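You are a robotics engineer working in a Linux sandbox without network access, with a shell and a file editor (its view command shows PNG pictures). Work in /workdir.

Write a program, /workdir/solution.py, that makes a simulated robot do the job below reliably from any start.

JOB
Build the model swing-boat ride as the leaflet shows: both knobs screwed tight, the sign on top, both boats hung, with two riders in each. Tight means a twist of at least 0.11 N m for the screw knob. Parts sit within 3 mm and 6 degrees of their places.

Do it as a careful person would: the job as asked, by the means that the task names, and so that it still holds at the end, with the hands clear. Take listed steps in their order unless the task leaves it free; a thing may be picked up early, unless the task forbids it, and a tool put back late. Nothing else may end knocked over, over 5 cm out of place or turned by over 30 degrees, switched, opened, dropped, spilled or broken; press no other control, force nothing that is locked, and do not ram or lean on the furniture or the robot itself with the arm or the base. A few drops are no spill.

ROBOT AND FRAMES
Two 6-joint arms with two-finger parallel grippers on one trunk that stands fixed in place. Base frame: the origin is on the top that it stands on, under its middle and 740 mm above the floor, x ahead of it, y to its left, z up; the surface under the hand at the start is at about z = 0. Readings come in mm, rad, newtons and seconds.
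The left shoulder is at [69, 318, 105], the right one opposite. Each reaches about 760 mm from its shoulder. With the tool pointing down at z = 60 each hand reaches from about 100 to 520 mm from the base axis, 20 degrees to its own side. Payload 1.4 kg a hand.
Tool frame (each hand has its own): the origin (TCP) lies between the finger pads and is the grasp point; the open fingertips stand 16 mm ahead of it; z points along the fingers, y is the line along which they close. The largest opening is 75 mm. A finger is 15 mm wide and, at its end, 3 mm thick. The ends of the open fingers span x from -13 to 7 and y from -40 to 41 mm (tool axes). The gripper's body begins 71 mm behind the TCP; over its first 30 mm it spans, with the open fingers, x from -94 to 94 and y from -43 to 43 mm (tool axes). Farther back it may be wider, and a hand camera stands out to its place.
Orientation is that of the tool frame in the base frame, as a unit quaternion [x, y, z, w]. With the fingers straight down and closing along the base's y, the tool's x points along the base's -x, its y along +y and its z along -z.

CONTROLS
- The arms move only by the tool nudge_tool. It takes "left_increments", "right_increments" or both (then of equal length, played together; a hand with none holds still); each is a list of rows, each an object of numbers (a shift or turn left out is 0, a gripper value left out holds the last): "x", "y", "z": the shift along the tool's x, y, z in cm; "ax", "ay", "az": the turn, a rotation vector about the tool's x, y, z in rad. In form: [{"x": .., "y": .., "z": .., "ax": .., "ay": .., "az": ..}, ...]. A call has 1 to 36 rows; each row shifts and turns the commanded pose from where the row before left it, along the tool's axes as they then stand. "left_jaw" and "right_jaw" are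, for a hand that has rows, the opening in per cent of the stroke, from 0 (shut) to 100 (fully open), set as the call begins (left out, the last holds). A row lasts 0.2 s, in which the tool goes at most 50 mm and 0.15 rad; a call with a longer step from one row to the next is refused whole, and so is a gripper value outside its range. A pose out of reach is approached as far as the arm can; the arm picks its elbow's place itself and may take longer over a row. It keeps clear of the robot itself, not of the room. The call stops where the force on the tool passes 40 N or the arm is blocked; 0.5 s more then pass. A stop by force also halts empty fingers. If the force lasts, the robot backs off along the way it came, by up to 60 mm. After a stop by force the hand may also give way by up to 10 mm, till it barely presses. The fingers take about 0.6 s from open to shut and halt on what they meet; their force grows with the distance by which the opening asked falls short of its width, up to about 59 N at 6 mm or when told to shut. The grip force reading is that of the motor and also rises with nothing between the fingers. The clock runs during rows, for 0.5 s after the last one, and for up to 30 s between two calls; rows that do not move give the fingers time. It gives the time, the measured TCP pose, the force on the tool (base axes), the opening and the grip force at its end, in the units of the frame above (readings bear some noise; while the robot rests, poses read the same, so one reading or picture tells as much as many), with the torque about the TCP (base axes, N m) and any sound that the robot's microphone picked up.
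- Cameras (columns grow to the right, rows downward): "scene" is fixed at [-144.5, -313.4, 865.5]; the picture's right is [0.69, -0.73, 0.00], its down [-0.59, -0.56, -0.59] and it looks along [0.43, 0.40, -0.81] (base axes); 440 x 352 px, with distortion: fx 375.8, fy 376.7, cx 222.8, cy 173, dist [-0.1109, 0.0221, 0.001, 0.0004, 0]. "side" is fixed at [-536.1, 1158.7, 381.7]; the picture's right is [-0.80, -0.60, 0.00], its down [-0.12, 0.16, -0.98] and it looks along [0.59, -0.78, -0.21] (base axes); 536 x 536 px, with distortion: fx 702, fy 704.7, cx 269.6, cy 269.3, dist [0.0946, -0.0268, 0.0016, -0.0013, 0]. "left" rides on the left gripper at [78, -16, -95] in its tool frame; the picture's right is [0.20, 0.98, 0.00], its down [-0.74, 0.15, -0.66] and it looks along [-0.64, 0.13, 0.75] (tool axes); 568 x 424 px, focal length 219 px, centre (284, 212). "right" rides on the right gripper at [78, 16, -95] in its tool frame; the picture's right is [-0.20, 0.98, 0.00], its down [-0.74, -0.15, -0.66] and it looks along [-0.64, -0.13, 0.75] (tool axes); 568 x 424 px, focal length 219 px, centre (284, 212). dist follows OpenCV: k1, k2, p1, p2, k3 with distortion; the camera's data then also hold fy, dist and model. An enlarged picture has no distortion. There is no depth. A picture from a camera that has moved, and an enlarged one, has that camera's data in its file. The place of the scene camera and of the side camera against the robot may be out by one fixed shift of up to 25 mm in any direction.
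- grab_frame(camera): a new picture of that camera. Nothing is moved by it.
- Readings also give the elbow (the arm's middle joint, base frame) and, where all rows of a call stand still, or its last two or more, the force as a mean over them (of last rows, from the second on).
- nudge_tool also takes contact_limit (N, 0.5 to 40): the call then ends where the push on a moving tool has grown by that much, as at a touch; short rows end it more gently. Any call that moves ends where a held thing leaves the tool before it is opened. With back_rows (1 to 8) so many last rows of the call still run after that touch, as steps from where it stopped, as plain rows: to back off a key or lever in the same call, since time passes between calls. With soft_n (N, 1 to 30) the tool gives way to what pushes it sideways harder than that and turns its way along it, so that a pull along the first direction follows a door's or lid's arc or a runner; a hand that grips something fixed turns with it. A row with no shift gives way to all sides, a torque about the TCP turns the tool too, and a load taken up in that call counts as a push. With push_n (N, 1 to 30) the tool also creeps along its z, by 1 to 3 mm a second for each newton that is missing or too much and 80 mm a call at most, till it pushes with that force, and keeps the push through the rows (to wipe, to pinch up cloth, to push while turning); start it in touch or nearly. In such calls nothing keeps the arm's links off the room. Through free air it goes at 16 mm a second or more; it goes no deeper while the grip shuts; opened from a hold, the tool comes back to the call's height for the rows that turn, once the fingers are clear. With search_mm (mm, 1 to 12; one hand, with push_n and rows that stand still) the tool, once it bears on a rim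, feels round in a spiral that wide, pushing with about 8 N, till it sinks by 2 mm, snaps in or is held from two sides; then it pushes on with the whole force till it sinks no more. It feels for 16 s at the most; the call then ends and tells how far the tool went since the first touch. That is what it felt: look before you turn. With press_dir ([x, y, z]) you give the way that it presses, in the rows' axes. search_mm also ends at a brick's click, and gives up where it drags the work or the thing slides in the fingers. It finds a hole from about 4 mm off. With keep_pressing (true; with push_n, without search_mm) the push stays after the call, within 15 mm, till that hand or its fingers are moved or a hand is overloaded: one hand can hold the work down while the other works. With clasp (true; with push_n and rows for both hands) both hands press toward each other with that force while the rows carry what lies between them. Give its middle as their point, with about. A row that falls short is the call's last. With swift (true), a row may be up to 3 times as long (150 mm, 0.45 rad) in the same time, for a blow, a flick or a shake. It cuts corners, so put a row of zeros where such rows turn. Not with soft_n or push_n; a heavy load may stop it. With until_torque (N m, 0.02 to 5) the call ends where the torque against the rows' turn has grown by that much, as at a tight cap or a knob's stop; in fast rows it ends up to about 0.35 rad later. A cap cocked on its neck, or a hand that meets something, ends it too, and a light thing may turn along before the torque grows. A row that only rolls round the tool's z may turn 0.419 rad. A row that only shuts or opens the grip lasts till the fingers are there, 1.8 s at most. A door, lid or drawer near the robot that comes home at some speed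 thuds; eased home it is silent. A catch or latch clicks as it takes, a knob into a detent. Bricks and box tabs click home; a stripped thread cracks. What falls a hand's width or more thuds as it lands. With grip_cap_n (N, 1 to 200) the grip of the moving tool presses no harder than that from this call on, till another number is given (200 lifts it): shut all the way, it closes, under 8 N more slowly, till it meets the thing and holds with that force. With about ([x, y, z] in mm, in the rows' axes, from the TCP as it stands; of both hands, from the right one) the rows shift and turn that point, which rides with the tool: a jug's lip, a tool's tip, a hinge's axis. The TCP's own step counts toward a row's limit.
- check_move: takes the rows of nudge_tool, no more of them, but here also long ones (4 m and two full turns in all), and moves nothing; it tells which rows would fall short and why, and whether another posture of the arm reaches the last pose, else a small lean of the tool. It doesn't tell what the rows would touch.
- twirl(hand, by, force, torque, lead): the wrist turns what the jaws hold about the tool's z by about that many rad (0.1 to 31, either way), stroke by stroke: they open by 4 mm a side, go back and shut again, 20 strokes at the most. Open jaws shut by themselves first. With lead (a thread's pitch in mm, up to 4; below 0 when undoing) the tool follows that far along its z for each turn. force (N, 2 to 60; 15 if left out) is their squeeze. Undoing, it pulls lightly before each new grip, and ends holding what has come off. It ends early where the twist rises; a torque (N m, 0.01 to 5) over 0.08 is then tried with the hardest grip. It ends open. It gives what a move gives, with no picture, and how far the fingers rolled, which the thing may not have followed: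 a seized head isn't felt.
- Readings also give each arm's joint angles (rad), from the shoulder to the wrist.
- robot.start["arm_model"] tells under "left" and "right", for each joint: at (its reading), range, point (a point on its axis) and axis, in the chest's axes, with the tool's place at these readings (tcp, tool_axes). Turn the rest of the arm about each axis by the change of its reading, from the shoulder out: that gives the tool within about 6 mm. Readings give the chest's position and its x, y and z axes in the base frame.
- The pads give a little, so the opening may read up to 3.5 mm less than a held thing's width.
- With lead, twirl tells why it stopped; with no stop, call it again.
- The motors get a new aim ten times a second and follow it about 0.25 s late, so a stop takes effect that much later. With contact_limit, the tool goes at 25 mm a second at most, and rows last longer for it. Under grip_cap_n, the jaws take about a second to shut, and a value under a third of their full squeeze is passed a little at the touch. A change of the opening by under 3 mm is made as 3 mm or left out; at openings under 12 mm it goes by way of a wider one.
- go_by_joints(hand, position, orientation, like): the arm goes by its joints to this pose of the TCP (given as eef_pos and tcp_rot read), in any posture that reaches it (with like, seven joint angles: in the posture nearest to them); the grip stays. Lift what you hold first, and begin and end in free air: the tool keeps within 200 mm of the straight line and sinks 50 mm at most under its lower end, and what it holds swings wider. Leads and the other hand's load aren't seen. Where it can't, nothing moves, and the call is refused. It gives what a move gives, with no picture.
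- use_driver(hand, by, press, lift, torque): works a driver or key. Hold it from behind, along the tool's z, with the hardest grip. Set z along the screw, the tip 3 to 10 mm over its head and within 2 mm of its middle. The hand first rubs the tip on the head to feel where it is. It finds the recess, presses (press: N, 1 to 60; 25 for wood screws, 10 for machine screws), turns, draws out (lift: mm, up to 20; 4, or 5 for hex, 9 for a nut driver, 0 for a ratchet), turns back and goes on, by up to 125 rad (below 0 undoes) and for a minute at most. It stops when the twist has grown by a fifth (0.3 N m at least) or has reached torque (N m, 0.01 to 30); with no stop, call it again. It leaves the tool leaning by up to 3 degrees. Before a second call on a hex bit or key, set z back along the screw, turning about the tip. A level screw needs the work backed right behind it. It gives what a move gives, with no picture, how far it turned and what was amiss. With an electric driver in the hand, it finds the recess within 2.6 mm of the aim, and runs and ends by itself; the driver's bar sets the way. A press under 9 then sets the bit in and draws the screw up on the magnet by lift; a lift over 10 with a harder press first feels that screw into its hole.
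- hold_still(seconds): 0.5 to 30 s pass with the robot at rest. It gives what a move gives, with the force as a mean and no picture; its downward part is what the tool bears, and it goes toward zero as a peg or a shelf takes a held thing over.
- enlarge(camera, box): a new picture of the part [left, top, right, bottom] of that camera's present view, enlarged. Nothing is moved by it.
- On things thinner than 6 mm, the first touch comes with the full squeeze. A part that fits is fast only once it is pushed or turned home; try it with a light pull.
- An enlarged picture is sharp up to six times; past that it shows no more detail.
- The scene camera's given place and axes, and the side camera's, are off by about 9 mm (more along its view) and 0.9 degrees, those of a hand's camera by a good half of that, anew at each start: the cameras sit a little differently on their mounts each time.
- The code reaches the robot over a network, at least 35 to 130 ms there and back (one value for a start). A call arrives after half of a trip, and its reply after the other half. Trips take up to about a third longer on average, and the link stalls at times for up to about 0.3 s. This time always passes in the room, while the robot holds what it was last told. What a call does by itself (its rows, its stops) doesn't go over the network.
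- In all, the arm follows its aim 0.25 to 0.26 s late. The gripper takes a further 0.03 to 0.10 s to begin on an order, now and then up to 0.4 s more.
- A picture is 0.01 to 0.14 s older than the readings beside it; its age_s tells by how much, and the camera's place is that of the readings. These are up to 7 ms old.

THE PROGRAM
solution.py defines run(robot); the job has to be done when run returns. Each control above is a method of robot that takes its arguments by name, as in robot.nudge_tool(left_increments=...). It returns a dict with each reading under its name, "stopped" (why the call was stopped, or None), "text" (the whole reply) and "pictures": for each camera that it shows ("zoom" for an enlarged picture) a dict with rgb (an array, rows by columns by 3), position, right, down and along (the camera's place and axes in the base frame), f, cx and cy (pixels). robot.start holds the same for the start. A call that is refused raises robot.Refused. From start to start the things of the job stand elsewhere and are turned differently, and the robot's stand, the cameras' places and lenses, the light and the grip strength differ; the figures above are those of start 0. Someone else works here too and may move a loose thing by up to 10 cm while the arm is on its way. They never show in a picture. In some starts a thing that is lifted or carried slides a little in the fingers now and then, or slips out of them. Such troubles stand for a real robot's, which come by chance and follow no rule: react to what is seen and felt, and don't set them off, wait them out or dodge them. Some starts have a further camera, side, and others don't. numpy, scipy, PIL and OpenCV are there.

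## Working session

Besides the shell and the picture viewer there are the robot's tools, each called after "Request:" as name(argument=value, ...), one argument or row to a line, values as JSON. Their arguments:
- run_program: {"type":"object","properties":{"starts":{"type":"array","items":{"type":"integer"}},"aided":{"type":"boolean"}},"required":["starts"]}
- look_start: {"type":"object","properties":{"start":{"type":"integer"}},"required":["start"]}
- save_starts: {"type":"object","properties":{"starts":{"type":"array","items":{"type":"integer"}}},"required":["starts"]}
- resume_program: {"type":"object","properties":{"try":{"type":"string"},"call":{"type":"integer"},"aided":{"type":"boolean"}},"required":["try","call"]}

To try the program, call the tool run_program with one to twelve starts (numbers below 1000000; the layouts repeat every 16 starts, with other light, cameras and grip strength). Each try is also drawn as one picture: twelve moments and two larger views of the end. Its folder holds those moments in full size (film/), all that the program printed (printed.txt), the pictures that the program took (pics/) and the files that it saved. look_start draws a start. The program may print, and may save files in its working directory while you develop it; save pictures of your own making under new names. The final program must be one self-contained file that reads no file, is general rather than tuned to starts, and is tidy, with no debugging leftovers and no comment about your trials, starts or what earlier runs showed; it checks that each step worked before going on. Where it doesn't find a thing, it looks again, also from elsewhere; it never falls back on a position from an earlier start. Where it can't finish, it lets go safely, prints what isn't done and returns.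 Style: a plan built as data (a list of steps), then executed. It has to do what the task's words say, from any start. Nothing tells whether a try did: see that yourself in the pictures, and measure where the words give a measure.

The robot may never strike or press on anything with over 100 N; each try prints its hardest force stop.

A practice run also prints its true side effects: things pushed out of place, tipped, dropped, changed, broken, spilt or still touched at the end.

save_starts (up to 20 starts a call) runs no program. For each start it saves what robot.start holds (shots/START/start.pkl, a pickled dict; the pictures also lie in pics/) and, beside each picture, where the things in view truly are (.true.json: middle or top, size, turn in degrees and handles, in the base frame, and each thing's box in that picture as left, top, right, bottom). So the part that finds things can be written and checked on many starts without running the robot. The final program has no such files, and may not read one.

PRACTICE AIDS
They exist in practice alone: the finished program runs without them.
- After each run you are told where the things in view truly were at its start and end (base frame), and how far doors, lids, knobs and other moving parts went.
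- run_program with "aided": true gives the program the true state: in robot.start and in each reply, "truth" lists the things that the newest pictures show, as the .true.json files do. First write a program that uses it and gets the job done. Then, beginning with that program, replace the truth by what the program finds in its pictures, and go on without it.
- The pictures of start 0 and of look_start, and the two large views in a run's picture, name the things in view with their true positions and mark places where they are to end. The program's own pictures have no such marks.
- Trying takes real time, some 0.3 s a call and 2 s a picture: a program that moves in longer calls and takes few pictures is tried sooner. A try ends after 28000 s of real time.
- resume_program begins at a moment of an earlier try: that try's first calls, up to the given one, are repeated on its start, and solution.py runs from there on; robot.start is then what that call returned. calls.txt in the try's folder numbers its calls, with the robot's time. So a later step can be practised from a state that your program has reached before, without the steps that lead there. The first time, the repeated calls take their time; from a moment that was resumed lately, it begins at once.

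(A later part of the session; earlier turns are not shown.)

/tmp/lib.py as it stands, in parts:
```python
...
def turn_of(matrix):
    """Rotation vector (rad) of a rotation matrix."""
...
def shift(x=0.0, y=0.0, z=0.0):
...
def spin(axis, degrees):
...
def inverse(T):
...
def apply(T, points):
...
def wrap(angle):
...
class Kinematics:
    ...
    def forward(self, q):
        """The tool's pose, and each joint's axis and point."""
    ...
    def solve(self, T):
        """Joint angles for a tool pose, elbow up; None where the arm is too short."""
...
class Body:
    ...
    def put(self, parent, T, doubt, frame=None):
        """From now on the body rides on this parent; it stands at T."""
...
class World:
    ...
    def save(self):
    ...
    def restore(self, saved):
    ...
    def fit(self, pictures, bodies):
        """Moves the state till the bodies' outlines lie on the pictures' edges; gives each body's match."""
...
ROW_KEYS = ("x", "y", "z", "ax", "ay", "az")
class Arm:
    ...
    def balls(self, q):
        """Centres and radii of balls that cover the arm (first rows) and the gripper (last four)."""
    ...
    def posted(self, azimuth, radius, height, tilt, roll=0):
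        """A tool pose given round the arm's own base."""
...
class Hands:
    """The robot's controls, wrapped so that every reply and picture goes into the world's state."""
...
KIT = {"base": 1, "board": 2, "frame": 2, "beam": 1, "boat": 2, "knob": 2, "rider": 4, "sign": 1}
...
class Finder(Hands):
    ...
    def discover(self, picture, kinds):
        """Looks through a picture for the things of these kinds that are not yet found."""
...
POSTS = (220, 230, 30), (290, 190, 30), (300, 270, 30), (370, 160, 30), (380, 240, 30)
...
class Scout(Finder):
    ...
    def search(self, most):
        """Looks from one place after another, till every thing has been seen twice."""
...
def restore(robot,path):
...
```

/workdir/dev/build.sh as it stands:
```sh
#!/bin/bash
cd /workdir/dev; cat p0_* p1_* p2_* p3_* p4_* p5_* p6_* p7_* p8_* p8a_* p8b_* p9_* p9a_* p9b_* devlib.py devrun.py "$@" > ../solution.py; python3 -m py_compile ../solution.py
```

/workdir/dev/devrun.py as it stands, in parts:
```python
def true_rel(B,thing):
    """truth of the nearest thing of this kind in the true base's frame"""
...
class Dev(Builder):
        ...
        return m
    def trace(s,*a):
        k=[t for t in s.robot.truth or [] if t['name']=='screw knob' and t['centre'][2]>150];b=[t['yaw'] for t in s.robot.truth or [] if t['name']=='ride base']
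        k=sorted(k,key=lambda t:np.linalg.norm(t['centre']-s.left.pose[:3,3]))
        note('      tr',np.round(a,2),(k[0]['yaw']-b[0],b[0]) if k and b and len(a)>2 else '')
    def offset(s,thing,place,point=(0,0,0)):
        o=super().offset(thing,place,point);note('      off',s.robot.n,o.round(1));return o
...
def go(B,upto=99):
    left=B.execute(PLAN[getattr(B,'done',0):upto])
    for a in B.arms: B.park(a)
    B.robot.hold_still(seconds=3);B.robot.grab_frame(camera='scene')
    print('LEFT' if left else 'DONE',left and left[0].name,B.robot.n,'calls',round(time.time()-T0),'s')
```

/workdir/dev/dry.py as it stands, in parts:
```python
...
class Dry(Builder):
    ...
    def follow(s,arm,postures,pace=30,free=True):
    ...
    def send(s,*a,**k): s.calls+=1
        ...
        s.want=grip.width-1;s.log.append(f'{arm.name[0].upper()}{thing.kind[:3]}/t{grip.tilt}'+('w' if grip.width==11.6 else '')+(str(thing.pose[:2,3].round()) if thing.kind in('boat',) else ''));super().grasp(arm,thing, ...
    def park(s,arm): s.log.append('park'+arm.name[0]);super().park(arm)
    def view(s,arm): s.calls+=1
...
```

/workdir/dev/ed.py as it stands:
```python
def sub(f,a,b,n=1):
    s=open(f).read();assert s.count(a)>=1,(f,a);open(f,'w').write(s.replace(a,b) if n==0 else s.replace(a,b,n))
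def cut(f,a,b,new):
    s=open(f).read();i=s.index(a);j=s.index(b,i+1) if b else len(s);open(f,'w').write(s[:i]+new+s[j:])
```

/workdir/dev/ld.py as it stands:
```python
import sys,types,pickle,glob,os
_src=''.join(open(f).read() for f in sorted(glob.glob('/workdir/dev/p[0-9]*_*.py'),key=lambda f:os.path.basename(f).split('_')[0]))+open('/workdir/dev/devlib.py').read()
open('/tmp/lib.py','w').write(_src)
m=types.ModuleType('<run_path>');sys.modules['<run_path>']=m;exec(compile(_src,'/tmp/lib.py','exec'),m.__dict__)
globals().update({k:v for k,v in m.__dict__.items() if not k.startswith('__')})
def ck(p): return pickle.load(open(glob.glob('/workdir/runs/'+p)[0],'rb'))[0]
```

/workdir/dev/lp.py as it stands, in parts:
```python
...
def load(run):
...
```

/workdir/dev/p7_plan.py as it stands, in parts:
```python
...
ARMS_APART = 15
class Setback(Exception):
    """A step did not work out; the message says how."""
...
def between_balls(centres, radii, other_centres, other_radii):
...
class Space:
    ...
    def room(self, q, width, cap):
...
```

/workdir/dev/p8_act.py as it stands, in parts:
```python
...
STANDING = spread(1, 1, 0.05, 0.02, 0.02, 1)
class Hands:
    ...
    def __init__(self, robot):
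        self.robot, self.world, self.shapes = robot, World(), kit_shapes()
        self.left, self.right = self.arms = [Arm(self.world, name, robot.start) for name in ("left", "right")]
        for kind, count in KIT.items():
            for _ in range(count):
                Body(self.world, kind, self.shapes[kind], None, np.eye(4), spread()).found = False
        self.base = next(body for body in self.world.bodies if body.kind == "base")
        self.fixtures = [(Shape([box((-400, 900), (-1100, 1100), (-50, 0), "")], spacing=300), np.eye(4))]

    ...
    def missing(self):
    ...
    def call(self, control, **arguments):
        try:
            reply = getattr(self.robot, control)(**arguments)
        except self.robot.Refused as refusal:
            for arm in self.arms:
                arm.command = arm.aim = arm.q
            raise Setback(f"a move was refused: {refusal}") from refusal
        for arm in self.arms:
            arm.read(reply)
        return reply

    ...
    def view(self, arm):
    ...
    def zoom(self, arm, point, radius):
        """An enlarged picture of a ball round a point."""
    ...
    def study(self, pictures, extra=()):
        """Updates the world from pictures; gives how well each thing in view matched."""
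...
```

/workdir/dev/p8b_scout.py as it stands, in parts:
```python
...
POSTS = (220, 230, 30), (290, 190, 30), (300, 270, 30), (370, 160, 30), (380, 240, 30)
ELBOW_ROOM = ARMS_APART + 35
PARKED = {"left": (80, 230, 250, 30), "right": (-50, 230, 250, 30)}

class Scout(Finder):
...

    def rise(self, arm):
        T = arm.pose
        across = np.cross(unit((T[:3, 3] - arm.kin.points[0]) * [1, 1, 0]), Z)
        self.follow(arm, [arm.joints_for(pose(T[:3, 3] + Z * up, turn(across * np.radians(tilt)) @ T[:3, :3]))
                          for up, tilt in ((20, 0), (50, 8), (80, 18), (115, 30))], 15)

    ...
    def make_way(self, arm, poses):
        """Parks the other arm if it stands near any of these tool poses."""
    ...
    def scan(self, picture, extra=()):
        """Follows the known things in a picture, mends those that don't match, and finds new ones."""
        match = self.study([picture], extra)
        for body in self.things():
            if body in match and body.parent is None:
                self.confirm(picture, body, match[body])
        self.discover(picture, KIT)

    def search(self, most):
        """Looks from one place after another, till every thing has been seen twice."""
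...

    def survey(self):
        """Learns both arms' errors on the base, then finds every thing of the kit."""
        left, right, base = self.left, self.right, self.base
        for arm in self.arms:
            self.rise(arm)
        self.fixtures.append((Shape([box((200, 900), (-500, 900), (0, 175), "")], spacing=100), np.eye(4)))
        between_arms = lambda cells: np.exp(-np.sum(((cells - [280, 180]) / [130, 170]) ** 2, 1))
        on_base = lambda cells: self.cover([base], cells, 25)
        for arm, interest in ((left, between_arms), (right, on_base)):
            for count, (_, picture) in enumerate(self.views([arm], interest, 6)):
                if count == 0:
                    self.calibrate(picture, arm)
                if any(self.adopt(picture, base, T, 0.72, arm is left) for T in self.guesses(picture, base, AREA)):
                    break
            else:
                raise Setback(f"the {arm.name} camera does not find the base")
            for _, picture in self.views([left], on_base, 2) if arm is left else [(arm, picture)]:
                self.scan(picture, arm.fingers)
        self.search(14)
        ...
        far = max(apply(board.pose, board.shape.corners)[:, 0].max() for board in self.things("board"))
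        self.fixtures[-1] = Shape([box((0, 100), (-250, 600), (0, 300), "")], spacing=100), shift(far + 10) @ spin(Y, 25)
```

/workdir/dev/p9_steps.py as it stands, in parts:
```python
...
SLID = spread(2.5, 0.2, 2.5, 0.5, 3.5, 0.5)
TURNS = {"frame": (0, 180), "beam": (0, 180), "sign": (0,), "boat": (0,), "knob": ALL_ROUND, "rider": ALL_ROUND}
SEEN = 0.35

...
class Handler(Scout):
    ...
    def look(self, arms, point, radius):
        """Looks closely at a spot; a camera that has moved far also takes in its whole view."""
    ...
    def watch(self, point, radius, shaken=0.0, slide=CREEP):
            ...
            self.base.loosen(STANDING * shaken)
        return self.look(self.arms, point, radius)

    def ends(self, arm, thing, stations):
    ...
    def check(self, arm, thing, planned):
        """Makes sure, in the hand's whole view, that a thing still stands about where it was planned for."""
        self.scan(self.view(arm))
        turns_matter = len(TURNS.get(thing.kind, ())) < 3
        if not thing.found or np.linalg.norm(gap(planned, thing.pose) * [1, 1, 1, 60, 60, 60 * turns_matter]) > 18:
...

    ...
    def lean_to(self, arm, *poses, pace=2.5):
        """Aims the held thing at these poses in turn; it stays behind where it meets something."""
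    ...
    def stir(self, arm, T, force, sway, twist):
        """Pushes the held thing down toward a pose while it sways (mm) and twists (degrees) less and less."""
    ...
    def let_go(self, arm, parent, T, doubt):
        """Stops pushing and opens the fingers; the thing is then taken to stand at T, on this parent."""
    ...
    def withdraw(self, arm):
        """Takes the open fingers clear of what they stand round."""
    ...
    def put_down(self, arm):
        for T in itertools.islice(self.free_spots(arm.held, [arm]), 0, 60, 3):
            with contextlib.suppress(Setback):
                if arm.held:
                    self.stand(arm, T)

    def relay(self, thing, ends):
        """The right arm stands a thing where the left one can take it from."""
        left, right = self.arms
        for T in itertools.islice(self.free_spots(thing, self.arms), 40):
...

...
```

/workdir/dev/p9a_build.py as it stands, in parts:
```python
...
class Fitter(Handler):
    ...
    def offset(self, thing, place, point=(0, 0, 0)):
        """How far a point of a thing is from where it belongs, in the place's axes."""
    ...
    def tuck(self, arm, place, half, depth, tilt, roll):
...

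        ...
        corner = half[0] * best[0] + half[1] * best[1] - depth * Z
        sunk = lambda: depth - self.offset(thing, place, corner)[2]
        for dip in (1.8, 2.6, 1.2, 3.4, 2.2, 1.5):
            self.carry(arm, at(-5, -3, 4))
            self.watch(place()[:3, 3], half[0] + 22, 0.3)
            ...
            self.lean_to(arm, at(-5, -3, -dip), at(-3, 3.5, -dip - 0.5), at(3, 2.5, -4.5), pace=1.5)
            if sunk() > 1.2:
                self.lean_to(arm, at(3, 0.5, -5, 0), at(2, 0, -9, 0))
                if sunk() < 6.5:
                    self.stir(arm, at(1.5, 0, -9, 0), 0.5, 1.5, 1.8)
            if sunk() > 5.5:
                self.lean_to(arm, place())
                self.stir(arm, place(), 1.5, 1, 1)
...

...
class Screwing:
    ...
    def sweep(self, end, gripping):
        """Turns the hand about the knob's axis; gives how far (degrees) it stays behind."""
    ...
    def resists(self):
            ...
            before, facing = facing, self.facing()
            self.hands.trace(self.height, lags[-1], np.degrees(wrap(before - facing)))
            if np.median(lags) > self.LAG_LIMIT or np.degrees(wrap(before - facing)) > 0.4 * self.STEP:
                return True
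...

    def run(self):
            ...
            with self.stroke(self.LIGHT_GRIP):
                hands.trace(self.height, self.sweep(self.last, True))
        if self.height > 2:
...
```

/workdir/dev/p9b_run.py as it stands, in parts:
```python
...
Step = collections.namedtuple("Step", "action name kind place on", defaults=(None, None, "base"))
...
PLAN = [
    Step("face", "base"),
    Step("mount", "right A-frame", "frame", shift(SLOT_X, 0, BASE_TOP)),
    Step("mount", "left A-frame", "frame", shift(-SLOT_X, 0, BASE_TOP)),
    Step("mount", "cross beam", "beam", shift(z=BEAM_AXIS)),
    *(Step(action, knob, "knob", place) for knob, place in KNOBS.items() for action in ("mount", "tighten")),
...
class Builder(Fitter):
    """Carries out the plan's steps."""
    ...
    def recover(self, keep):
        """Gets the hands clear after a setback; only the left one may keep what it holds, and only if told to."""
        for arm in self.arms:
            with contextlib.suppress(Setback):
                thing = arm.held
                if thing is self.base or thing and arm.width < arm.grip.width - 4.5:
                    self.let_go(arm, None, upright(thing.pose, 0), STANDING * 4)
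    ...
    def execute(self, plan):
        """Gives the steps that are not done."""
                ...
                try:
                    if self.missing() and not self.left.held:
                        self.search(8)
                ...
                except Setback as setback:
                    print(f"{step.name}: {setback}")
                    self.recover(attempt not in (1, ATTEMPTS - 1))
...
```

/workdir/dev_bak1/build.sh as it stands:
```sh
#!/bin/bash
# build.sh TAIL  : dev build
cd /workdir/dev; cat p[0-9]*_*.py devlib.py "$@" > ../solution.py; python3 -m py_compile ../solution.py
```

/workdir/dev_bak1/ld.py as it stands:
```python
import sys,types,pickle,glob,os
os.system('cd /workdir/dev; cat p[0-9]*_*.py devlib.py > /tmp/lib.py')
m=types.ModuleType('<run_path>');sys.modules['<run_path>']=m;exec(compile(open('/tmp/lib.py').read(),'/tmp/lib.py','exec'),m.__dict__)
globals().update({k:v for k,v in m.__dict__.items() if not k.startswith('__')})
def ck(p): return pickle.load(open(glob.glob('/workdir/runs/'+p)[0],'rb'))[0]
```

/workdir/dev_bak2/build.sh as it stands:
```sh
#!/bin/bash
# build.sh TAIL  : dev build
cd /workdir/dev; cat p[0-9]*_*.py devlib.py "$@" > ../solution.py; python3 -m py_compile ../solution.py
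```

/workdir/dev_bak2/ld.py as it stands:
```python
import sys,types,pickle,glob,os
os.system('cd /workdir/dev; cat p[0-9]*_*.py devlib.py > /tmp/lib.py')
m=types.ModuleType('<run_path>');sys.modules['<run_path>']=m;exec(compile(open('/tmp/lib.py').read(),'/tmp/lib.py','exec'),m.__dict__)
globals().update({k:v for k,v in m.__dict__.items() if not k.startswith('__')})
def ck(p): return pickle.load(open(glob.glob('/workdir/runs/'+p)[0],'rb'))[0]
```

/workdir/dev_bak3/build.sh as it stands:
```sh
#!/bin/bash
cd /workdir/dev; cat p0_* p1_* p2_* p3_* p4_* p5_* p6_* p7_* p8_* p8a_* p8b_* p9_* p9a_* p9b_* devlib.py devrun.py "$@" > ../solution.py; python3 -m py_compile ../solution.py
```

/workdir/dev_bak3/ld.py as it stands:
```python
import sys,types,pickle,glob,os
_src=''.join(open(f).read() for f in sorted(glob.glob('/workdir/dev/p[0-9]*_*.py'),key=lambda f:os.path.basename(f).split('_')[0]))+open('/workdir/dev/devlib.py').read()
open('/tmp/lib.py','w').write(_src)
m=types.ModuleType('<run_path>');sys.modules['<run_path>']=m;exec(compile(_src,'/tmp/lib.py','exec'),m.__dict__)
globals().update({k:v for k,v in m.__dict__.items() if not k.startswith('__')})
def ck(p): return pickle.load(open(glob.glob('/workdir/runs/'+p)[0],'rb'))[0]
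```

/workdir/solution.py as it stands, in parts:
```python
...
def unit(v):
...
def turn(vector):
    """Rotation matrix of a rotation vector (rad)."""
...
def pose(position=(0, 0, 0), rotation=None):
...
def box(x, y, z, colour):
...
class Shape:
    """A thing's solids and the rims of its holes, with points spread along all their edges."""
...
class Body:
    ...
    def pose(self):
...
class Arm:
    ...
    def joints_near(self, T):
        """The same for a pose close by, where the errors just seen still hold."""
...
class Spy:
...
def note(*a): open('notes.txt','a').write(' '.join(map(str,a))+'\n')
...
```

```bash
cd /workdir/dev; cat > x23.py <<'E'
def run(robot):
    H=Hands(robot);L,R=H.arms;rng=np.random.default_rng(1);out=[];shown=0
    def rows(arm,poses):
        A=arm.kin.forward(arm.q)[0];r=[]
        for B in poses:
            s=inverse(A)@B;r.append(dict(zip(ROW_KEYS,np.r_[s[:3,3]/10,turn_of(s)].tolist())));A=B
        return r
    while len(out)<260:
        Tl=L.posted(rng.uniform(-60,-20),rng.uniform(220,380),rng.uniform(70,220),rng.uniform(-5,45),rng.uniform(-100,100))
        az=rng.uniform(30,75);st=POSTS[rng.integers(5)];roll=rng.uniform(-70,70)
        ql=L.kin.solve(Tl)
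        if L.kin.room(ql)<0.05: continue
        Ts=[R.posted(az,r,st[1]+rng.uniform(0,0),st[2],roll) for r in np.linspace(200,470,34)]
        qs=[R.kin.solve(T) for T in Ts]
        if min(R.kin.room(q) for q in qs)<0.03: continue
        g=[between_balls(*L.balls(ql),*R.balls(q)) for q in qs]
        if g[0]<80 or min(g)>0: continue
        up=lambda a:shift(z=120)@a.kin.forward(a.q)[0]
        r=robot.check_move(left_increments=rows(L,[up(L),Tl]+[Tl]*34),right_increments=rows(R,[up(R),Ts[0]]+Ts))
        if shown<3: shown+=1;print({k:v for k,v in r.items() if k!='pictures'})
        out.append((ql,qs,r['text']))
    pickle.dump((out,robot.start),open('probe.pkl','wb'))
E
./build.sh x23.py
```

```text
(no output)
```

Request:
run_program(
  starts=[4],
  aided=true,
)

```text
start 4: the program ran to its end; ended at 24 s after 260 calls; force stops 0; side effects: none; picture: runs/050_start4/film.png
truly, at the start (base frame, mm): ride base middle [285.0, 182.0, 11.0], turned -89.0 degrees; a-frame middle [368.0, 519.0, 91.0], turned -77.0 degrees; a-frame middle [390.0, 422.0, 91.0], turned -77.0 degrees; cross beam middle [194.0, 447.0, 34.0], turned -77.0 degrees; swing boat middle [399.0, -34.0, 88.0], turned -93.0 degrees; swing boat middle [394.0, -134.0, 88.0], turned -93.0 degrees; rider doll middle [230.0, -11.0, 39.0], turned -93.0 degrees; rider doll middle [227.0, -66.0, 39.0], turned -93.0 degrees; rider doll middle [225.0, -121.0, 39.0], turned -93.0 degrees; rider doll middle [222.0, -176.0, 39.0], turned -93.0 degrees; ride sign middle [291.0, -99.0, 33.0], turned -93.0 degrees; screw knob middle [256.0, 493.0, 34.0], turned -77.0 degrees; screw knob middle [279.0, 395.0, 34.0], turned -77.0 degrees; frame board middle [301.0, 473.0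, 14.0], turned -77.0 degrees; boat board middle [326.0, -101.0, 10.0], turned -93.0 degrees
truly, at the end (base frame, mm): ride base middle [285.0, 182.0, 11.0], turned -89.0 degrees; a-frame middle [368.0, 519.0, 91.0], turned -77.0 degrees; a-frame middle [390.0, 422.0, 91.0], turned -77.0 degrees; cross beam middle [194.0, 447.0, 34.0], turned -77.0 degrees; swing boat middle [399.0, -34.0, 88.0], turned -93.0 degrees; swing boat middle [394.0, -134.0, 88.0], turned -93.0 degrees; rider doll middle [230.0, -11.0, 39.0], turned -93.0 degrees; rider doll middle [227.0, -66.0, 39.0], turned -93.0 degrees; rider doll middle [225.0, -121.0, 39.0], turned -93.0 degrees; rider doll middle [222.0, -176.0, 39.0], turned -93.0 degrees; ride sign middle [291.0, -99.0, 33.0], turned -93.0 degrees; screw knob middle [256.0, 493.0, 34.0], turned -77.0 degrees; screw knob middle [279.0, 395.0, 34.0], turned -77.0 degrees; frame board middle [301.0, 473.0, 14.0], turned -77.0 degrees; boat board middle [326.0, -101.0, 10.0], turned -93.0 degrees
ort by 94.0 mm and 0.0 rad; another posture of the arm reaches the last pose)', 'left hand would fall short': 'row 1, 2 (row 1: joint 4 at its end (1 is at the shoulder); short by 70.0 mm and 0.0 rad; another posture of the arm reaches the last pose)', 'right hand would fall short': 'row 1, 2 (row 1: joint 4 at its end (1 is at the shoulder); short by 94.0 mm and 0.0 rad; another posture of the arm reaches the last pose)', 'truth': [{'name': 'ride base', 'centre': [285.0, 182.0, 11.0], 'size': [250.0, 130.0, 22.0], 'yaw': -89.0, 'tilt': 0, 'foot_top_z': [0.0, 22.0]}, {'name': 'a-frame', 'centre': [368.0, 519.0, 91.0], 'size': [12.0, 113.0, 170.0], 'yaw': -77.0, 'tilt': 0, 'foot_top_z': [6.0, 176.0]}, {'name': 'a-frame', 'centre': [390.0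, 422.0, 91.0], 'size': [12.0, 113.0, 170.0], 'yaw': -77.0, 'tilt': 0, 'foot_top_z': [6.0, 176.0]}, {'name': 'cross beam', 'centre': [194.0, 447.0, 34.0], 'size': [224.0, 22.0, 16.0], 'yaw': -77.0, 'tilt': 0, 'foot_top_z': [26.0, 42.0]}, {'name': 'swing boat', 'centre': [399.0, -34.0, 88.0], 'size': [30.0, 94.0, 135.0], 'yaw': -93.0, 'tilt': 0, 'foot_top_z': [20.0, 155.0]}, {'name': 'swing boat', 'centre': [394.0, -134.0, 88.0], 'size': [30.0, 94.0, 135.0], 'yaw': -93.0, 'tilt': 0, 'foot_top_z': [20.0, 155.0]}, {'name': 'rider doll', 'centre': [230.0, -11.0, 39.0], 'size': [18.0, 18.0, 39.0], 'yaw': -93.0, 'tilt': 0, 'foot_top_z': [20.0, 59.0]}, {'name': 'rider doll', 'centre': [227.0, -66.0, 39.0], 'size': [18.0, 18.0, 39.0], 'yaw': -93.0, 'tilt': 0, 'foot_top_z': [20.0, 59.0]}, {'name': 'rider doll', 'centre': [225.0, -121.0, 39.0], 'size': [18.0, 18.0, 39.0], 'yaw': -93.0, 'tilt': 0, 'foot_top_z': [20.0, 59.0]}, {'name': 'rider doll', 'centre': [222.0, -176.0, 39.0], 'size': [18.0, 18.0, 39.0], 'yaw': -93.0, 'tilt': 0, 'foot_top_z': [20.0, 59.0]}, {'name': 'ride sign', 'centre': [291.0, -99.0, 33.0], 'size': [68.0, 6.0, 47.0], 'yaw': -93.0, 'tilt': 0, 'foot_top_z': [9.0, 56.0]}, {'name': 'screw knob', 'centre': [256.0, 493.0, 34.0], 'size': [26.0, 26.0, 28.0], 'yaw': -77.0, 'tilt': 0, 'foot_top_z': [20.0, 48.0]}, {'name': 'screw knob', 'centre': [279.0, 395.0, 34.0], 'size': [26.0, 26.0, 28.0], 'yaw': -77.0, 'tilt': 0, 'foot_top_z': [20.0, 48.0]}, {'name': 'frame board', 'centre': [301.0, 473.0, 14.0], 'size': [240.0, 280.0, 28.0], 'yaw': -77.0, 'tilt': 0, 'foot_top_z': [0.0, 28.0]}, {'name': 'boat board', 'centre': [326.0, -101.0, 10.0], 'size': [240.0, 280.0, 20.0], 'yaw': -93.0, 'tilt': 0, 'foot_top_z': [0.0, 20.0]}]}
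```

```bash
cd /workdir/dev; cat > h3.py <<'E'
from ld import *
import re
out,start=pickle.load(open('/workdir/runs/050_start4/probe.pkl','rb'))
for o in out[:8]: print(o[2][:520].replace('\n',' | '));print()
E
python3 h3.py
```

```text
left hand would fall short: row 1, 2 (row 1: joint 4 at its end (1 is at the shoulder); short by 70.0 mm and 0.0 rad; another posture of the arm reaches the last pose) | right hand would fall short: row 1, 2, 30, 31, 32, 33, 34, 35, 36 (row 1: joint 4 at its end (1 is at the shoulder); short by 94.0 mm and 0.0 rad; another posture of the arm reaches the last pose)

left hand would fall short: row 1, 2 (row 1: joint 4 at its end (1 is at the shoulder); short by 70.0 mm and 0.0 rad; another posture of the arm reaches the last pose) | right hand would fall short: row 1, 2, 28, 29, 30, 31, 32, 33, 34, 35, 36 (row 1: joint 4 at its end (1 is at the shoulder); short by 94.0 mm and 0.0 rad; another posture of the arm reaches the last pose)

left hand would fall short: row 1, 2 (row 1: joint 4 at its end (1 is at the shoulder); short by 70.0 mm and 0.0 rad; another posture of the arm reaches the last pose) | right hand would fall short: row 1, 2 (row 1: joint 4 at its end (1 is at the shoulder); short by 94.0 mm and 0.0 rad; another posture of the arm reaches the last pose)

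left hand would fall short: row 1, 2 (row 1: joint 4 at its end (1 is at the shoulder); short by 70.0 mm and 0.0 rad; another posture of the arm reaches the last pose) | right hand would fall short: row 1, 2, 32, 33, 34, 35, 36 (row 1: joint 4 at its end (1 is at the shoulder); short by 94.0 mm and 0.0 rad; another posture of the arm reaches the last pose)

left hand would fall short: row 1, 2 (row 1: joint 4 at its end (1 is at the shoulder); short by 70.0 mm and 0.0 rad; another posture of the arm reaches the last pose) | right hand would fall short: row 1, 2 (row 1: joint 4 at its end (1 is at the shoulder); short by 94.0 mm and 0.0 rad; another posture of the arm reaches the last pose)

left hand would fall short: row 1, 2 (row 1: joint 4 at its end (1 is at the shoulder); short by 70.0 mm and 0.0 rad; another posture of the arm reaches the last pose) | right hand would fall short: row 1, 2, 34, 35, 36 (row 1: joint 4 at its end (1 is at the shoulder); short by 94.0 mm and 0.0 rad; another posture of the arm reaches the last pose)

left hand would fall short: row 1, 2 (row 1: joint 4 at its end (1 is at the shoulder); short by 70.0 mm and 0.0 rad; another posture of the arm reaches the last pose) | right hand would fall short: row 1, 2, 16, 17, 18, 19, 20, 21, 22, 23, 24, 25, 26, 27, 28, 29, 30, 31, 32, 33, 34, 35, 36 (row 1: joint 4 at its end (1 is at the shoulder); short by 94.0 mm and 0.0 rad; another posture of the arm reaches the last pose)

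left hand would fall short: row 1, 2 (row 1: joint 4 at its end (1 is at the shoulder); short by 70.0 mm and 0.0 rad; another posture of the arm reaches the last pose) | right hand would fall short: row 1, 2, 28, 29, 30, 31, 32, 33, 34, 35, 36 (row 1: joint 4 at its end (1 is at the shoulder); short by 94.0 mm and 0.0 rad; another posture of the arm reaches the last pose)
```

```bash
cd /workdir/dev; cat > h3.py <<'E'
from ld import *
import re
out,start=pickle.load(open('/workdir/runs/050_start4/probe.pkl','rb'))
class Rb: pass
r=Rb();r.start=start;H=Hands(r);L,R=H.arms
D=[]
for ql,qs,t in out:
    m=re.search(r'right hand would fall short: row ([\d, ]+)',t);rows=[int(x) for x in m.group(1).split(',')] if m else []
    rows=[x for x in rows if x>2]
    if rows and (rows[0]==3 or rows[-1]!=36 or len(rows)!=37-rows[0]): continue
    D.append((ql,qs,rows[0]-3 if rows else None))
print(len(D),sum(d[2] is not None for d in D))
def balls(arm,q,G):
    c,r=arm.balls(q);T=arm.kin.forward(q)[0]
    if G is None: return c,r
    return np.vstack([c[:16],apply(T,[g[:3] for g in G])]),np.r_[r[:16],[g[3] for g in G]]
def test(G,show=False):
    at=[];free=[]
    for ql,qs,k in D:
        b=balls(L,ql,G)
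        if k is None: free.append(min(between_balls(*b,*balls(R,q,G)) for q in qs[::3]))
        else:
            at.append(between_balls(*b,*balls(R,qs[k],G)))
            if show:
                b2=balls(R,qs[k],G);M=np.linalg.norm(b[0][:,None]-b2[0],axis=2)-b[1][:,None]-b2[1];print(np.unravel_index(M.argmin(),M.shape),M.min().round())
    print('at refusal',np.percentile(at,[0,5,25,50,75,95,100]).round(),'free',np.percentile(free,[0,25,50]).round() if free else '')
test(None)
test([(-44,0,-150,38),(0,0,-85,103),(0,0,-18,50),(88,0,-112,36)])
test([(-44,0,-150,38),(0,0,-85,103),(0,0,-18,50),(0,0,-130,60)])
test([(-44,0,-150,38),(-60,0,-85,50),(60,0,-85,50),(0,0,-18,50),(0,0,-85,50)])
test([(-44,0,-150,38),(-60,0,-85,50),(0,0,-18,50),(0,0,-85,50)])
pickle.dump(D,open('/tmp/D.pkl','wb'))
E
python3 h3.py
```

```text
259 171
at refusal [-101.  -74.  -56.  -42.  -24.    1.   30.] free [-105.  -46.  -26.]
at refusal [-150. -115.  -71.  -45.  -22.    8.   25.] free [-124.  -70.  -46.]
at refusal [-150. -113.  -71.  -45.  -21.    8.   25.] free [-124.  -69.  -46.]
at refusal [-82. -56. -26.  -7.   5.  25.  48.] free [-78. -31.  -4.]
at refusal [-76. -50. -24.  -7.   6.  27.  48.] free [-58. -13.   6.]
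```

```bash
cd /workdir/dev; cat > h4.py <<'E'
from ld import *
out,start=pickle.load(open('/workdir/runs/050_start4/probe.pkl','rb'))
class Rb: pass
r=Rb();r.start=start;H=Hands(r);L,R=H.arms
D=pickle.load(open('/tmp/D.pkl','rb'))
ql,qr=pickle.load(open('/workdir/runs/049_start4/q.pkl','rb'))
rows=[]
for a,qs,k in D+[(ql,[qr],0)]:
    if k is None: continue
    b=L.balls(a);b2=R.balls(qs[k]);M=np.linalg.norm(b[0][:,None]-b2[0],axis=2)-b[1][:,None]-b2[1]
    Tl,Tr=L.kin.forward(a)[0],R.kin.forward(qs[k])[0]
    rows.append((M.min().round(),tuple(map(int,np.unravel_index(M.argmin(),M.shape))),apply(inverse(Tl),Tr[:3,3]).round(),apply(inverse(Tr),Tl[:3,3]).round(),np.degrees(a).round(),np.degrees(qs[k]).round()))
rows.sort(key=lambda r:-r[0])
for r in rows[:16]+rows[-8:]: print(*r)
E
python3 h4.py
```

```text
46.0 (17, 18) [-110.  172.  -84.] [-99. 135. 143.] [ 55.  -2. 109.  72.  95. -96.] [ 49. -15. 105.  60.  92.   4.]
30.0 (10, 17) [  54. -134.  -73.] [  48. -105.  114.] [ 31.  23.  80.  79.  90. -17.] [ 74.  13.  79.  58.  93. -43.]
12.0 (17, 18) [-125. -126.  -88.] [-26. 170.  98.] [43. 16. 93. 70. 90. 24.] [ 39.   3.  89.  58.  91. -12.]
7.0 (17, 18) [-137.  -75. -147.] [-90.  30. 192.] [ 25.  16.  95.  59.  91. -31.] [ 52.  24.  53.  73.  93. -55.]
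5.0 (17, 18) [-134.  107.  -82.] [-85.  53. 162.] [ 64. -19. 127.  54.  93. -48.] [ 65.  -6.  89.  66.  93. -39.]
4.0 (15, 18) [ -86.  -86. -169.] [120.  45. 164.] [ 39.  11. 104.  67.  90.  22.] [44. 13. 67. 70. 87. 45.]
3.0 (17, 18) [  46. -110.  -70.] [-30. -91.  99.] [ 30.  18.  91.  70.  90. -17.] [68. 21. 74. 55. 90. -3.]
3.0 (17, 18) [  47.  -81. -135.] [ 43. -85. 134.] [ 23.  -6. 122.  36.  89.  12.] [ 73.  23.  66.  62.  92. -35.]
2.0 (17, 18) [  27.  -89. -143.] [ -2.   2. 171.] [47. 18. 90. 67. 90. 38.] [50. -8. 90. 69. 86. 41.]
2.0 (17, 18) [-142.   76. -106.] [ 54.  64. 173.] [ 50. -27. 138.  45.  94. -38.] [57. 18. 60. 72. 88. 24.]
1.0 (17, 18) [-158.  -18. -124.] [ 36.  36. 195.] [ 54.  -7. 123.  44.  92. -23.] [50. -8. 90. 68. 86. 52.]
1.0 (17, 18) [ -65. -104. -149.] [-43.  18. 187.] [43. 18. 95. 57. 90.  5.] [ 57.  -4.  89.  65.  94. -53.]
-4.0 (13, 17) [  28.  -92. -164.] [ 93. -97. 134.] [ 28.  -5. 113.  36.  90.  -5.] [ 74.  24.  52.  74.  92. -43.]
-4.0 (17, 18) [-117. -102.  -92.] [ 26. 124. 129.] [ 47. -18. 135.  33.  85.  49.] [ 58.  13.  66.  71.  92. -30.]
-5.0 (17, 17) [-121.  128.  -39.] [-139.   50.  104.] [ 43. -17. 114.  68.  93. -68.] [ 56.  14.  69.  67.  93. -54.]
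-6.0 (17, 18) [-172.  -27.  -60.] [-123.   -3.  137.] [ 53.  -7. 102.  76.  91. -23.] [ 66.  -9.  90.  69.  94. -46.]
-77.0 (18, 18) [ 11. -30. -27.] [  1. -15.  40.] [38. 14. 79. 74. 89. 24.] [ 63.  11.  84.  56.  93. -63.]
-78.0 (17, 18) [-93.  16. -63.] [-59.  27.  93.] [ 43. -23. 121.  45.  97. -85.] [57. 15. 66. 69. 87. 57.]
-78.0 (19, 18) [  99.   20. -111.] [130. -70.  27.] [ 38.   0. 110.  37.  88.  29.] [ 76.  18.  79.  53.  92. -42.]
-83.0 (17, 17) [ 41.  44. -13.] [-31. -50. -16.] [ 40. -23. 119.  51.  83.  68.] [70. 12. 86. 52. 89. 22.]
-83.0 (17, 17) [ 46. -12. -14.] [-32. -37.   6.] [ 41. -29. 117.  55.  84.  38.] [72. 14. 77. 59. 89. 18.]
-87.0 (17, 17) [-67. -24.  -8.] [-39. -28.  53.] [ 53. -36. 121.  51.  99. -41.] [ 71.  17.  63.  70.  91. -21.]
-94.0 (18, 18) [ 20.  25. -15.] [  9. -33.  -8.] [ 51. -12. 110.  43.  94. -32.] [51. 20. 71. 59. 87. 64.]
-101.0 (18, 18) [  7. -11.  -7.] [-4.  3. 14.] [ 28. -21. 124.  48.  84.  83.] [ 64.  23.  72.  55.  92. -34.]
```

```bash
cd /workdir; cp -r dev dev_bak4; cd dev; cat > /tmp/e.py <<'E'
import sys;sys.path.insert(0,'/workdir/dev')
from ed import *
# tuck
sub('p9a_build.py','''        sunk = lambda: depth - self.offset(thing, place, corner)[2]
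        for dip in (1.8, 2.6, 1.2, 3.4, 2.2, 1.5):''','''        sunk = lambda: depth - self.offset(thing, place, corner)[2]
        overshoot = lambda: abs(self.offset(thing, place, corner) @ width)
        for dip in (2.0, 2.8, 1.2, 3.4, 2.2, 1.5):''')
sub('p9a_build.py','''            if sunk() > 1.2:
                self.lean_to(arm, at(3, 0.5, -5, 0), at(2, 0, -9, 0))
                if sunk() < 6.5:
                    self.stir(arm, at(1.5, 0, -9, 0), 0.5, 1.5, 1.8)
            if sunk() > 5.5:
''','''            if sunk() > 1 + overshoot() / 2:
                self.lean_to(arm, at(3, 0.5, -5, 0), at(2, 0, -9, 0))
                if sunk() < 6.5 and overshoot() < 3.5:
                    self.stir(arm, at(1.5, 0, -9, 0), 0.5, 1.5, 1.8)
            if sunk() > 5.5:
''')
# watch / regain
sub('p9_steps.py','''        return self.look(self.arms, point, radius)
''','''        match = self.look(self.arms, point, radius)
        if arm.held and arm.held.kind != "rider" and match.get(arm.held, 1) < SEEN:
            self.regain(arm)
        return match

    def regain(self, arm):
        """Finds the held thing again after it has swivelled between the pads."""
        thing, world, fits = arm.held, self.world, []
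        pictures = [self.view(each) for each in self.arms]
        pictures += [self.zoom(each, apply(thing.pose, thing.shape.middle), thing.shape.radius + 15) for each in self.arms]
        start, pads = world.save(), arm.pose @ shift(z=8)
        for angle in sorted(range(-40, 41, 8), key=abs):
            world.restore(start)
            thing.put(arm, pads @ spin(Y, angle) @ inverse(pads) @ thing.pose, SLID, pads)
            fits.append((world.fit(pictures, [thing]).get(thing, 0), world.save()))
            if fits[-1][0] > 2 * SEEN:
                break
        match, fitted = max(fits, key=lambda fit: fit[0])
        world.restore(fitted if match > SEEN else start)
        if match <= SEEN:
            raise Setback(f"the {thing.kind} is not seen in the hand")
''')
sub('p9_steps.py','''        self.scan(self.view(arm))
        turns_matter =''','''        picture = self.view(arm)
        if self.scan(picture).get(thing, 1) < GONE and self.study([picture]).get(thing, 1) < GONE:
            thing.found = False
        turns_matter =''')
sub('p9_steps.py','SEEN = 0.35','SEEN, GONE = 0.35, 0.12')
sub('p8b_scout.py','''        self.discover(picture, KIT)
''','''        self.discover(picture, KIT)
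        return match
''')
sub('p8b_scout.py','''"""Follows the known things in a picture, mends those that don't match, and finds new ones."""''','''"""Follows the known things in a picture, mends those that don't match, finds new ones; gives the first matches."""''')
# elbow room
sub('p8b_scout.py','ELBOW_ROOM = ARMS_APART + 35\n','')
sub('p8b_scout.py','ELBOW_ROOM','self.elbow_room',0)
sub('p8_act.py','''        self.base = next(''','''        self.elbow_room = ARMS_APART + 35
        self.base = next(''')
sub('p8_act.py','''                arm.command = arm.aim = arm.q
                raise Setback(f"the {arm.name} arm stopped''','''                arm.command = arm.aim = arm.q
                self.elbow_room = min(self.elbow_room + 20 * ("other arm" in reply["text"]), 110)
                raise Setback(f"the {arm.name} arm stopped''')
sub('p9b_run.py','''        for arm in self.arms:
            with contextlib.suppress(Setback):
                thing = arm.held
''','''        with contextlib.suppress(Setback):
            if not self.right.held:
                self.make_way(self.left, [self.left.pose])
        for arm in self.arms:
            with contextlib.suppress(Setback):
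                thing = arm.held
''')
sub('p9a_build.py','''            self.hands.trace(self.height, lags[-1], np.degrees(wrap(before - facing)))
''','')
sub('p9a_build.py','hands.trace(self.height, self.sweep(self.last, True))','self.sweep(self.last, True)')
E
python3 /tmp/e.py; sed -n 100,130p ../runs/048_start15/printed.txt | head; grep -n "left the\|leaves" -r ../runs/04[68]*/printed.txt | head; cat ../runs/046_start12/printed.txt | cut -c1-300; cat ../runs/046_start2/printed.txt | cut -c1-300
```

```text
../runs/046_start12/printed.txt:1:   # 824 STOPPED stopped in row 6 (right hand): the held thing left the tool; the commanded pose is now the measured one
../runs/046_start12/printed.txt:2:left boat: the right arm stopped: stopped in row 6 (right hand): the held thing left the tool; the commanded pose is now the measured one
   # 824 STOPPED stopped in row 6 (right hand): the held thing left the tool; the commanded pose is now the measured one
left boat: the right arm stopped: stopped in row 6 (right hand): the held thing left the tool; the commanded pose is now the measured one
   recover at 824
DONE [] 1197 calls 1152 s
right boat: the boat can't be brought to its place as it is held
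   recover at 690
right boat: the boat can't be brought to its place as it is held
   recover at 690
left boat: the boat is not where it was
   recover at 778
DONE [] 1111 calls 1050 s
```

```bash
cd /workdir/dev; cat > /tmp/e.py <<'E'
import sys;sys.path.insert(0,'/workdir/dev')
from ed import *
cut('p8b_scout.py','    def rise(self, arm):','    def park','''    def rise(self, _):
        """Lifts both hands from where they start, and tips their cameras toward the table."""
        for arm in self.arms:
            T = arm.pose
            across = np.cross(unit((T[:3, 3] - arm.kin.points[0]) * [1, 1, 0]), Z)
            if T[2, 3] < 180:
                self.follow(arm, [arm.joints_near(pose(T[:3, 3] + Z * up, turn(across * np.radians(tilt)) @ T[:3, :3]))
                                  for up, tilt in ((20, 0), (50, 8), (80, 18), (115, 30))], 15)

''')
sub('p8b_scout.py','''    def survey(self):''','''    def survey(self, _):''')
sub('p8b_scout.py','''        for arm in self.arms:
            self.rise(arm)
        self.fixtures.append((Shape([box((200, 900), (-500, 900), (0, 175), "")], spacing=100), np.eye(4)))
''','''        self.fixtures[1:] = [(Shape([box((200, 900), (-500, 900), (0, 175), "")], spacing=100), np.eye(4))]
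''')
sub('p8b_scout.py','''shift(far + 10) @ spin(Y, 25)
''','''shift(far + 10) @ spin(Y, 25)
        self.surveyed = True
''')
sub('p8_act.py','self.elbow_room = ARMS_APART + 35','self.elbow_room, self.surveyed = ARMS_APART + 35, False')
sub('p9b_run.py','''    Step("face", "base"),''','''    Step("rise", "hands"),
    Step("survey", "kit"),
    Step("face", "base"),''')
sub('p9b_run.py','if self.missing() and not self.left.held:','if self.surveyed and self.missing() and not self.left.held:')
sub('p9b_run.py','''                    print(f"{step.name}: {setback}")''','''                    print(f"{step.action} {step.name}: {setback}")''')
open('p9b_run.py','a').write('''
    def finish(self):
        """Leaves the hands empty and clear of the model, and lets the boats come to rest."""
        for arm in self.arms:
            with contextlib.suppress(Setback):
                if arm.held:
                    self.abandon(arm)
                self.park(arm)
        self.robot.hold_still(seconds=5)


def run(robot):
    builder = Builder(robot)
    undone = builder.execute(PLAN)
    builder.finish()
    print("Not done: " + ", ".join(f"{step.action} {step.name}" for step in undone) if undone else "The ride is built.")
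''')
sub('p9_steps.py','''    def relay(self''','''    def abandon(self, arm):
        """Lowers the held thing where it is till it touches something, and lets it go."""
        height = apply(arm.held.pose, arm.held.shape.corners)[:, 2].min()
        with contextlib.suppress(Setback):
            self.send(arm, [arm.joints_near(shift(z=-height * k / 8) @ arm.pose) for k in range(1, 9)], contact_limit=12)
        self.let_go(arm, None, arm.held.pose, STANDING)
        self.withdraw(arm)

    def relay(self''')
open('x18.py','w').write('''def run(robot):
    S=Spy(robot);B=Dev(S);go(B)
''')
sub('devrun.py','''    for a in B.arms: B.park(a)
    B.robot.hold_still(seconds=3);B.robot.grab_frame(camera='scene')''','''    B.finish();B.robot.grab_frame(camera='scene')''')
cut('devrun.py','    def trace(s','    def offset','''    def regain(s,arm):
        try: super().regain(arm)
        finally: print('   regain at',s.robot.n,true_rel(s,arm.held));note('  REGAIN',s.robot.n,true_rel(s,arm.held))
''')
open('final.sh','w').write('''#!/bin/bash
cd /workdir/dev; cat p0_* p1_* p2_* p3_* p4_* p5_* p6_* p7_* p8_* p8a_* p8b_* p9_* p9a_* p9b_* > ../solution.py; python3 -m py_compile ../solution.py
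''')
E
python3 /tmp/e.py; chmod +x final.sh; ./build.sh x18.py; grep -n "rise\|survey" dry.py h1.py h2.py | head
```

```text
(no output)
```

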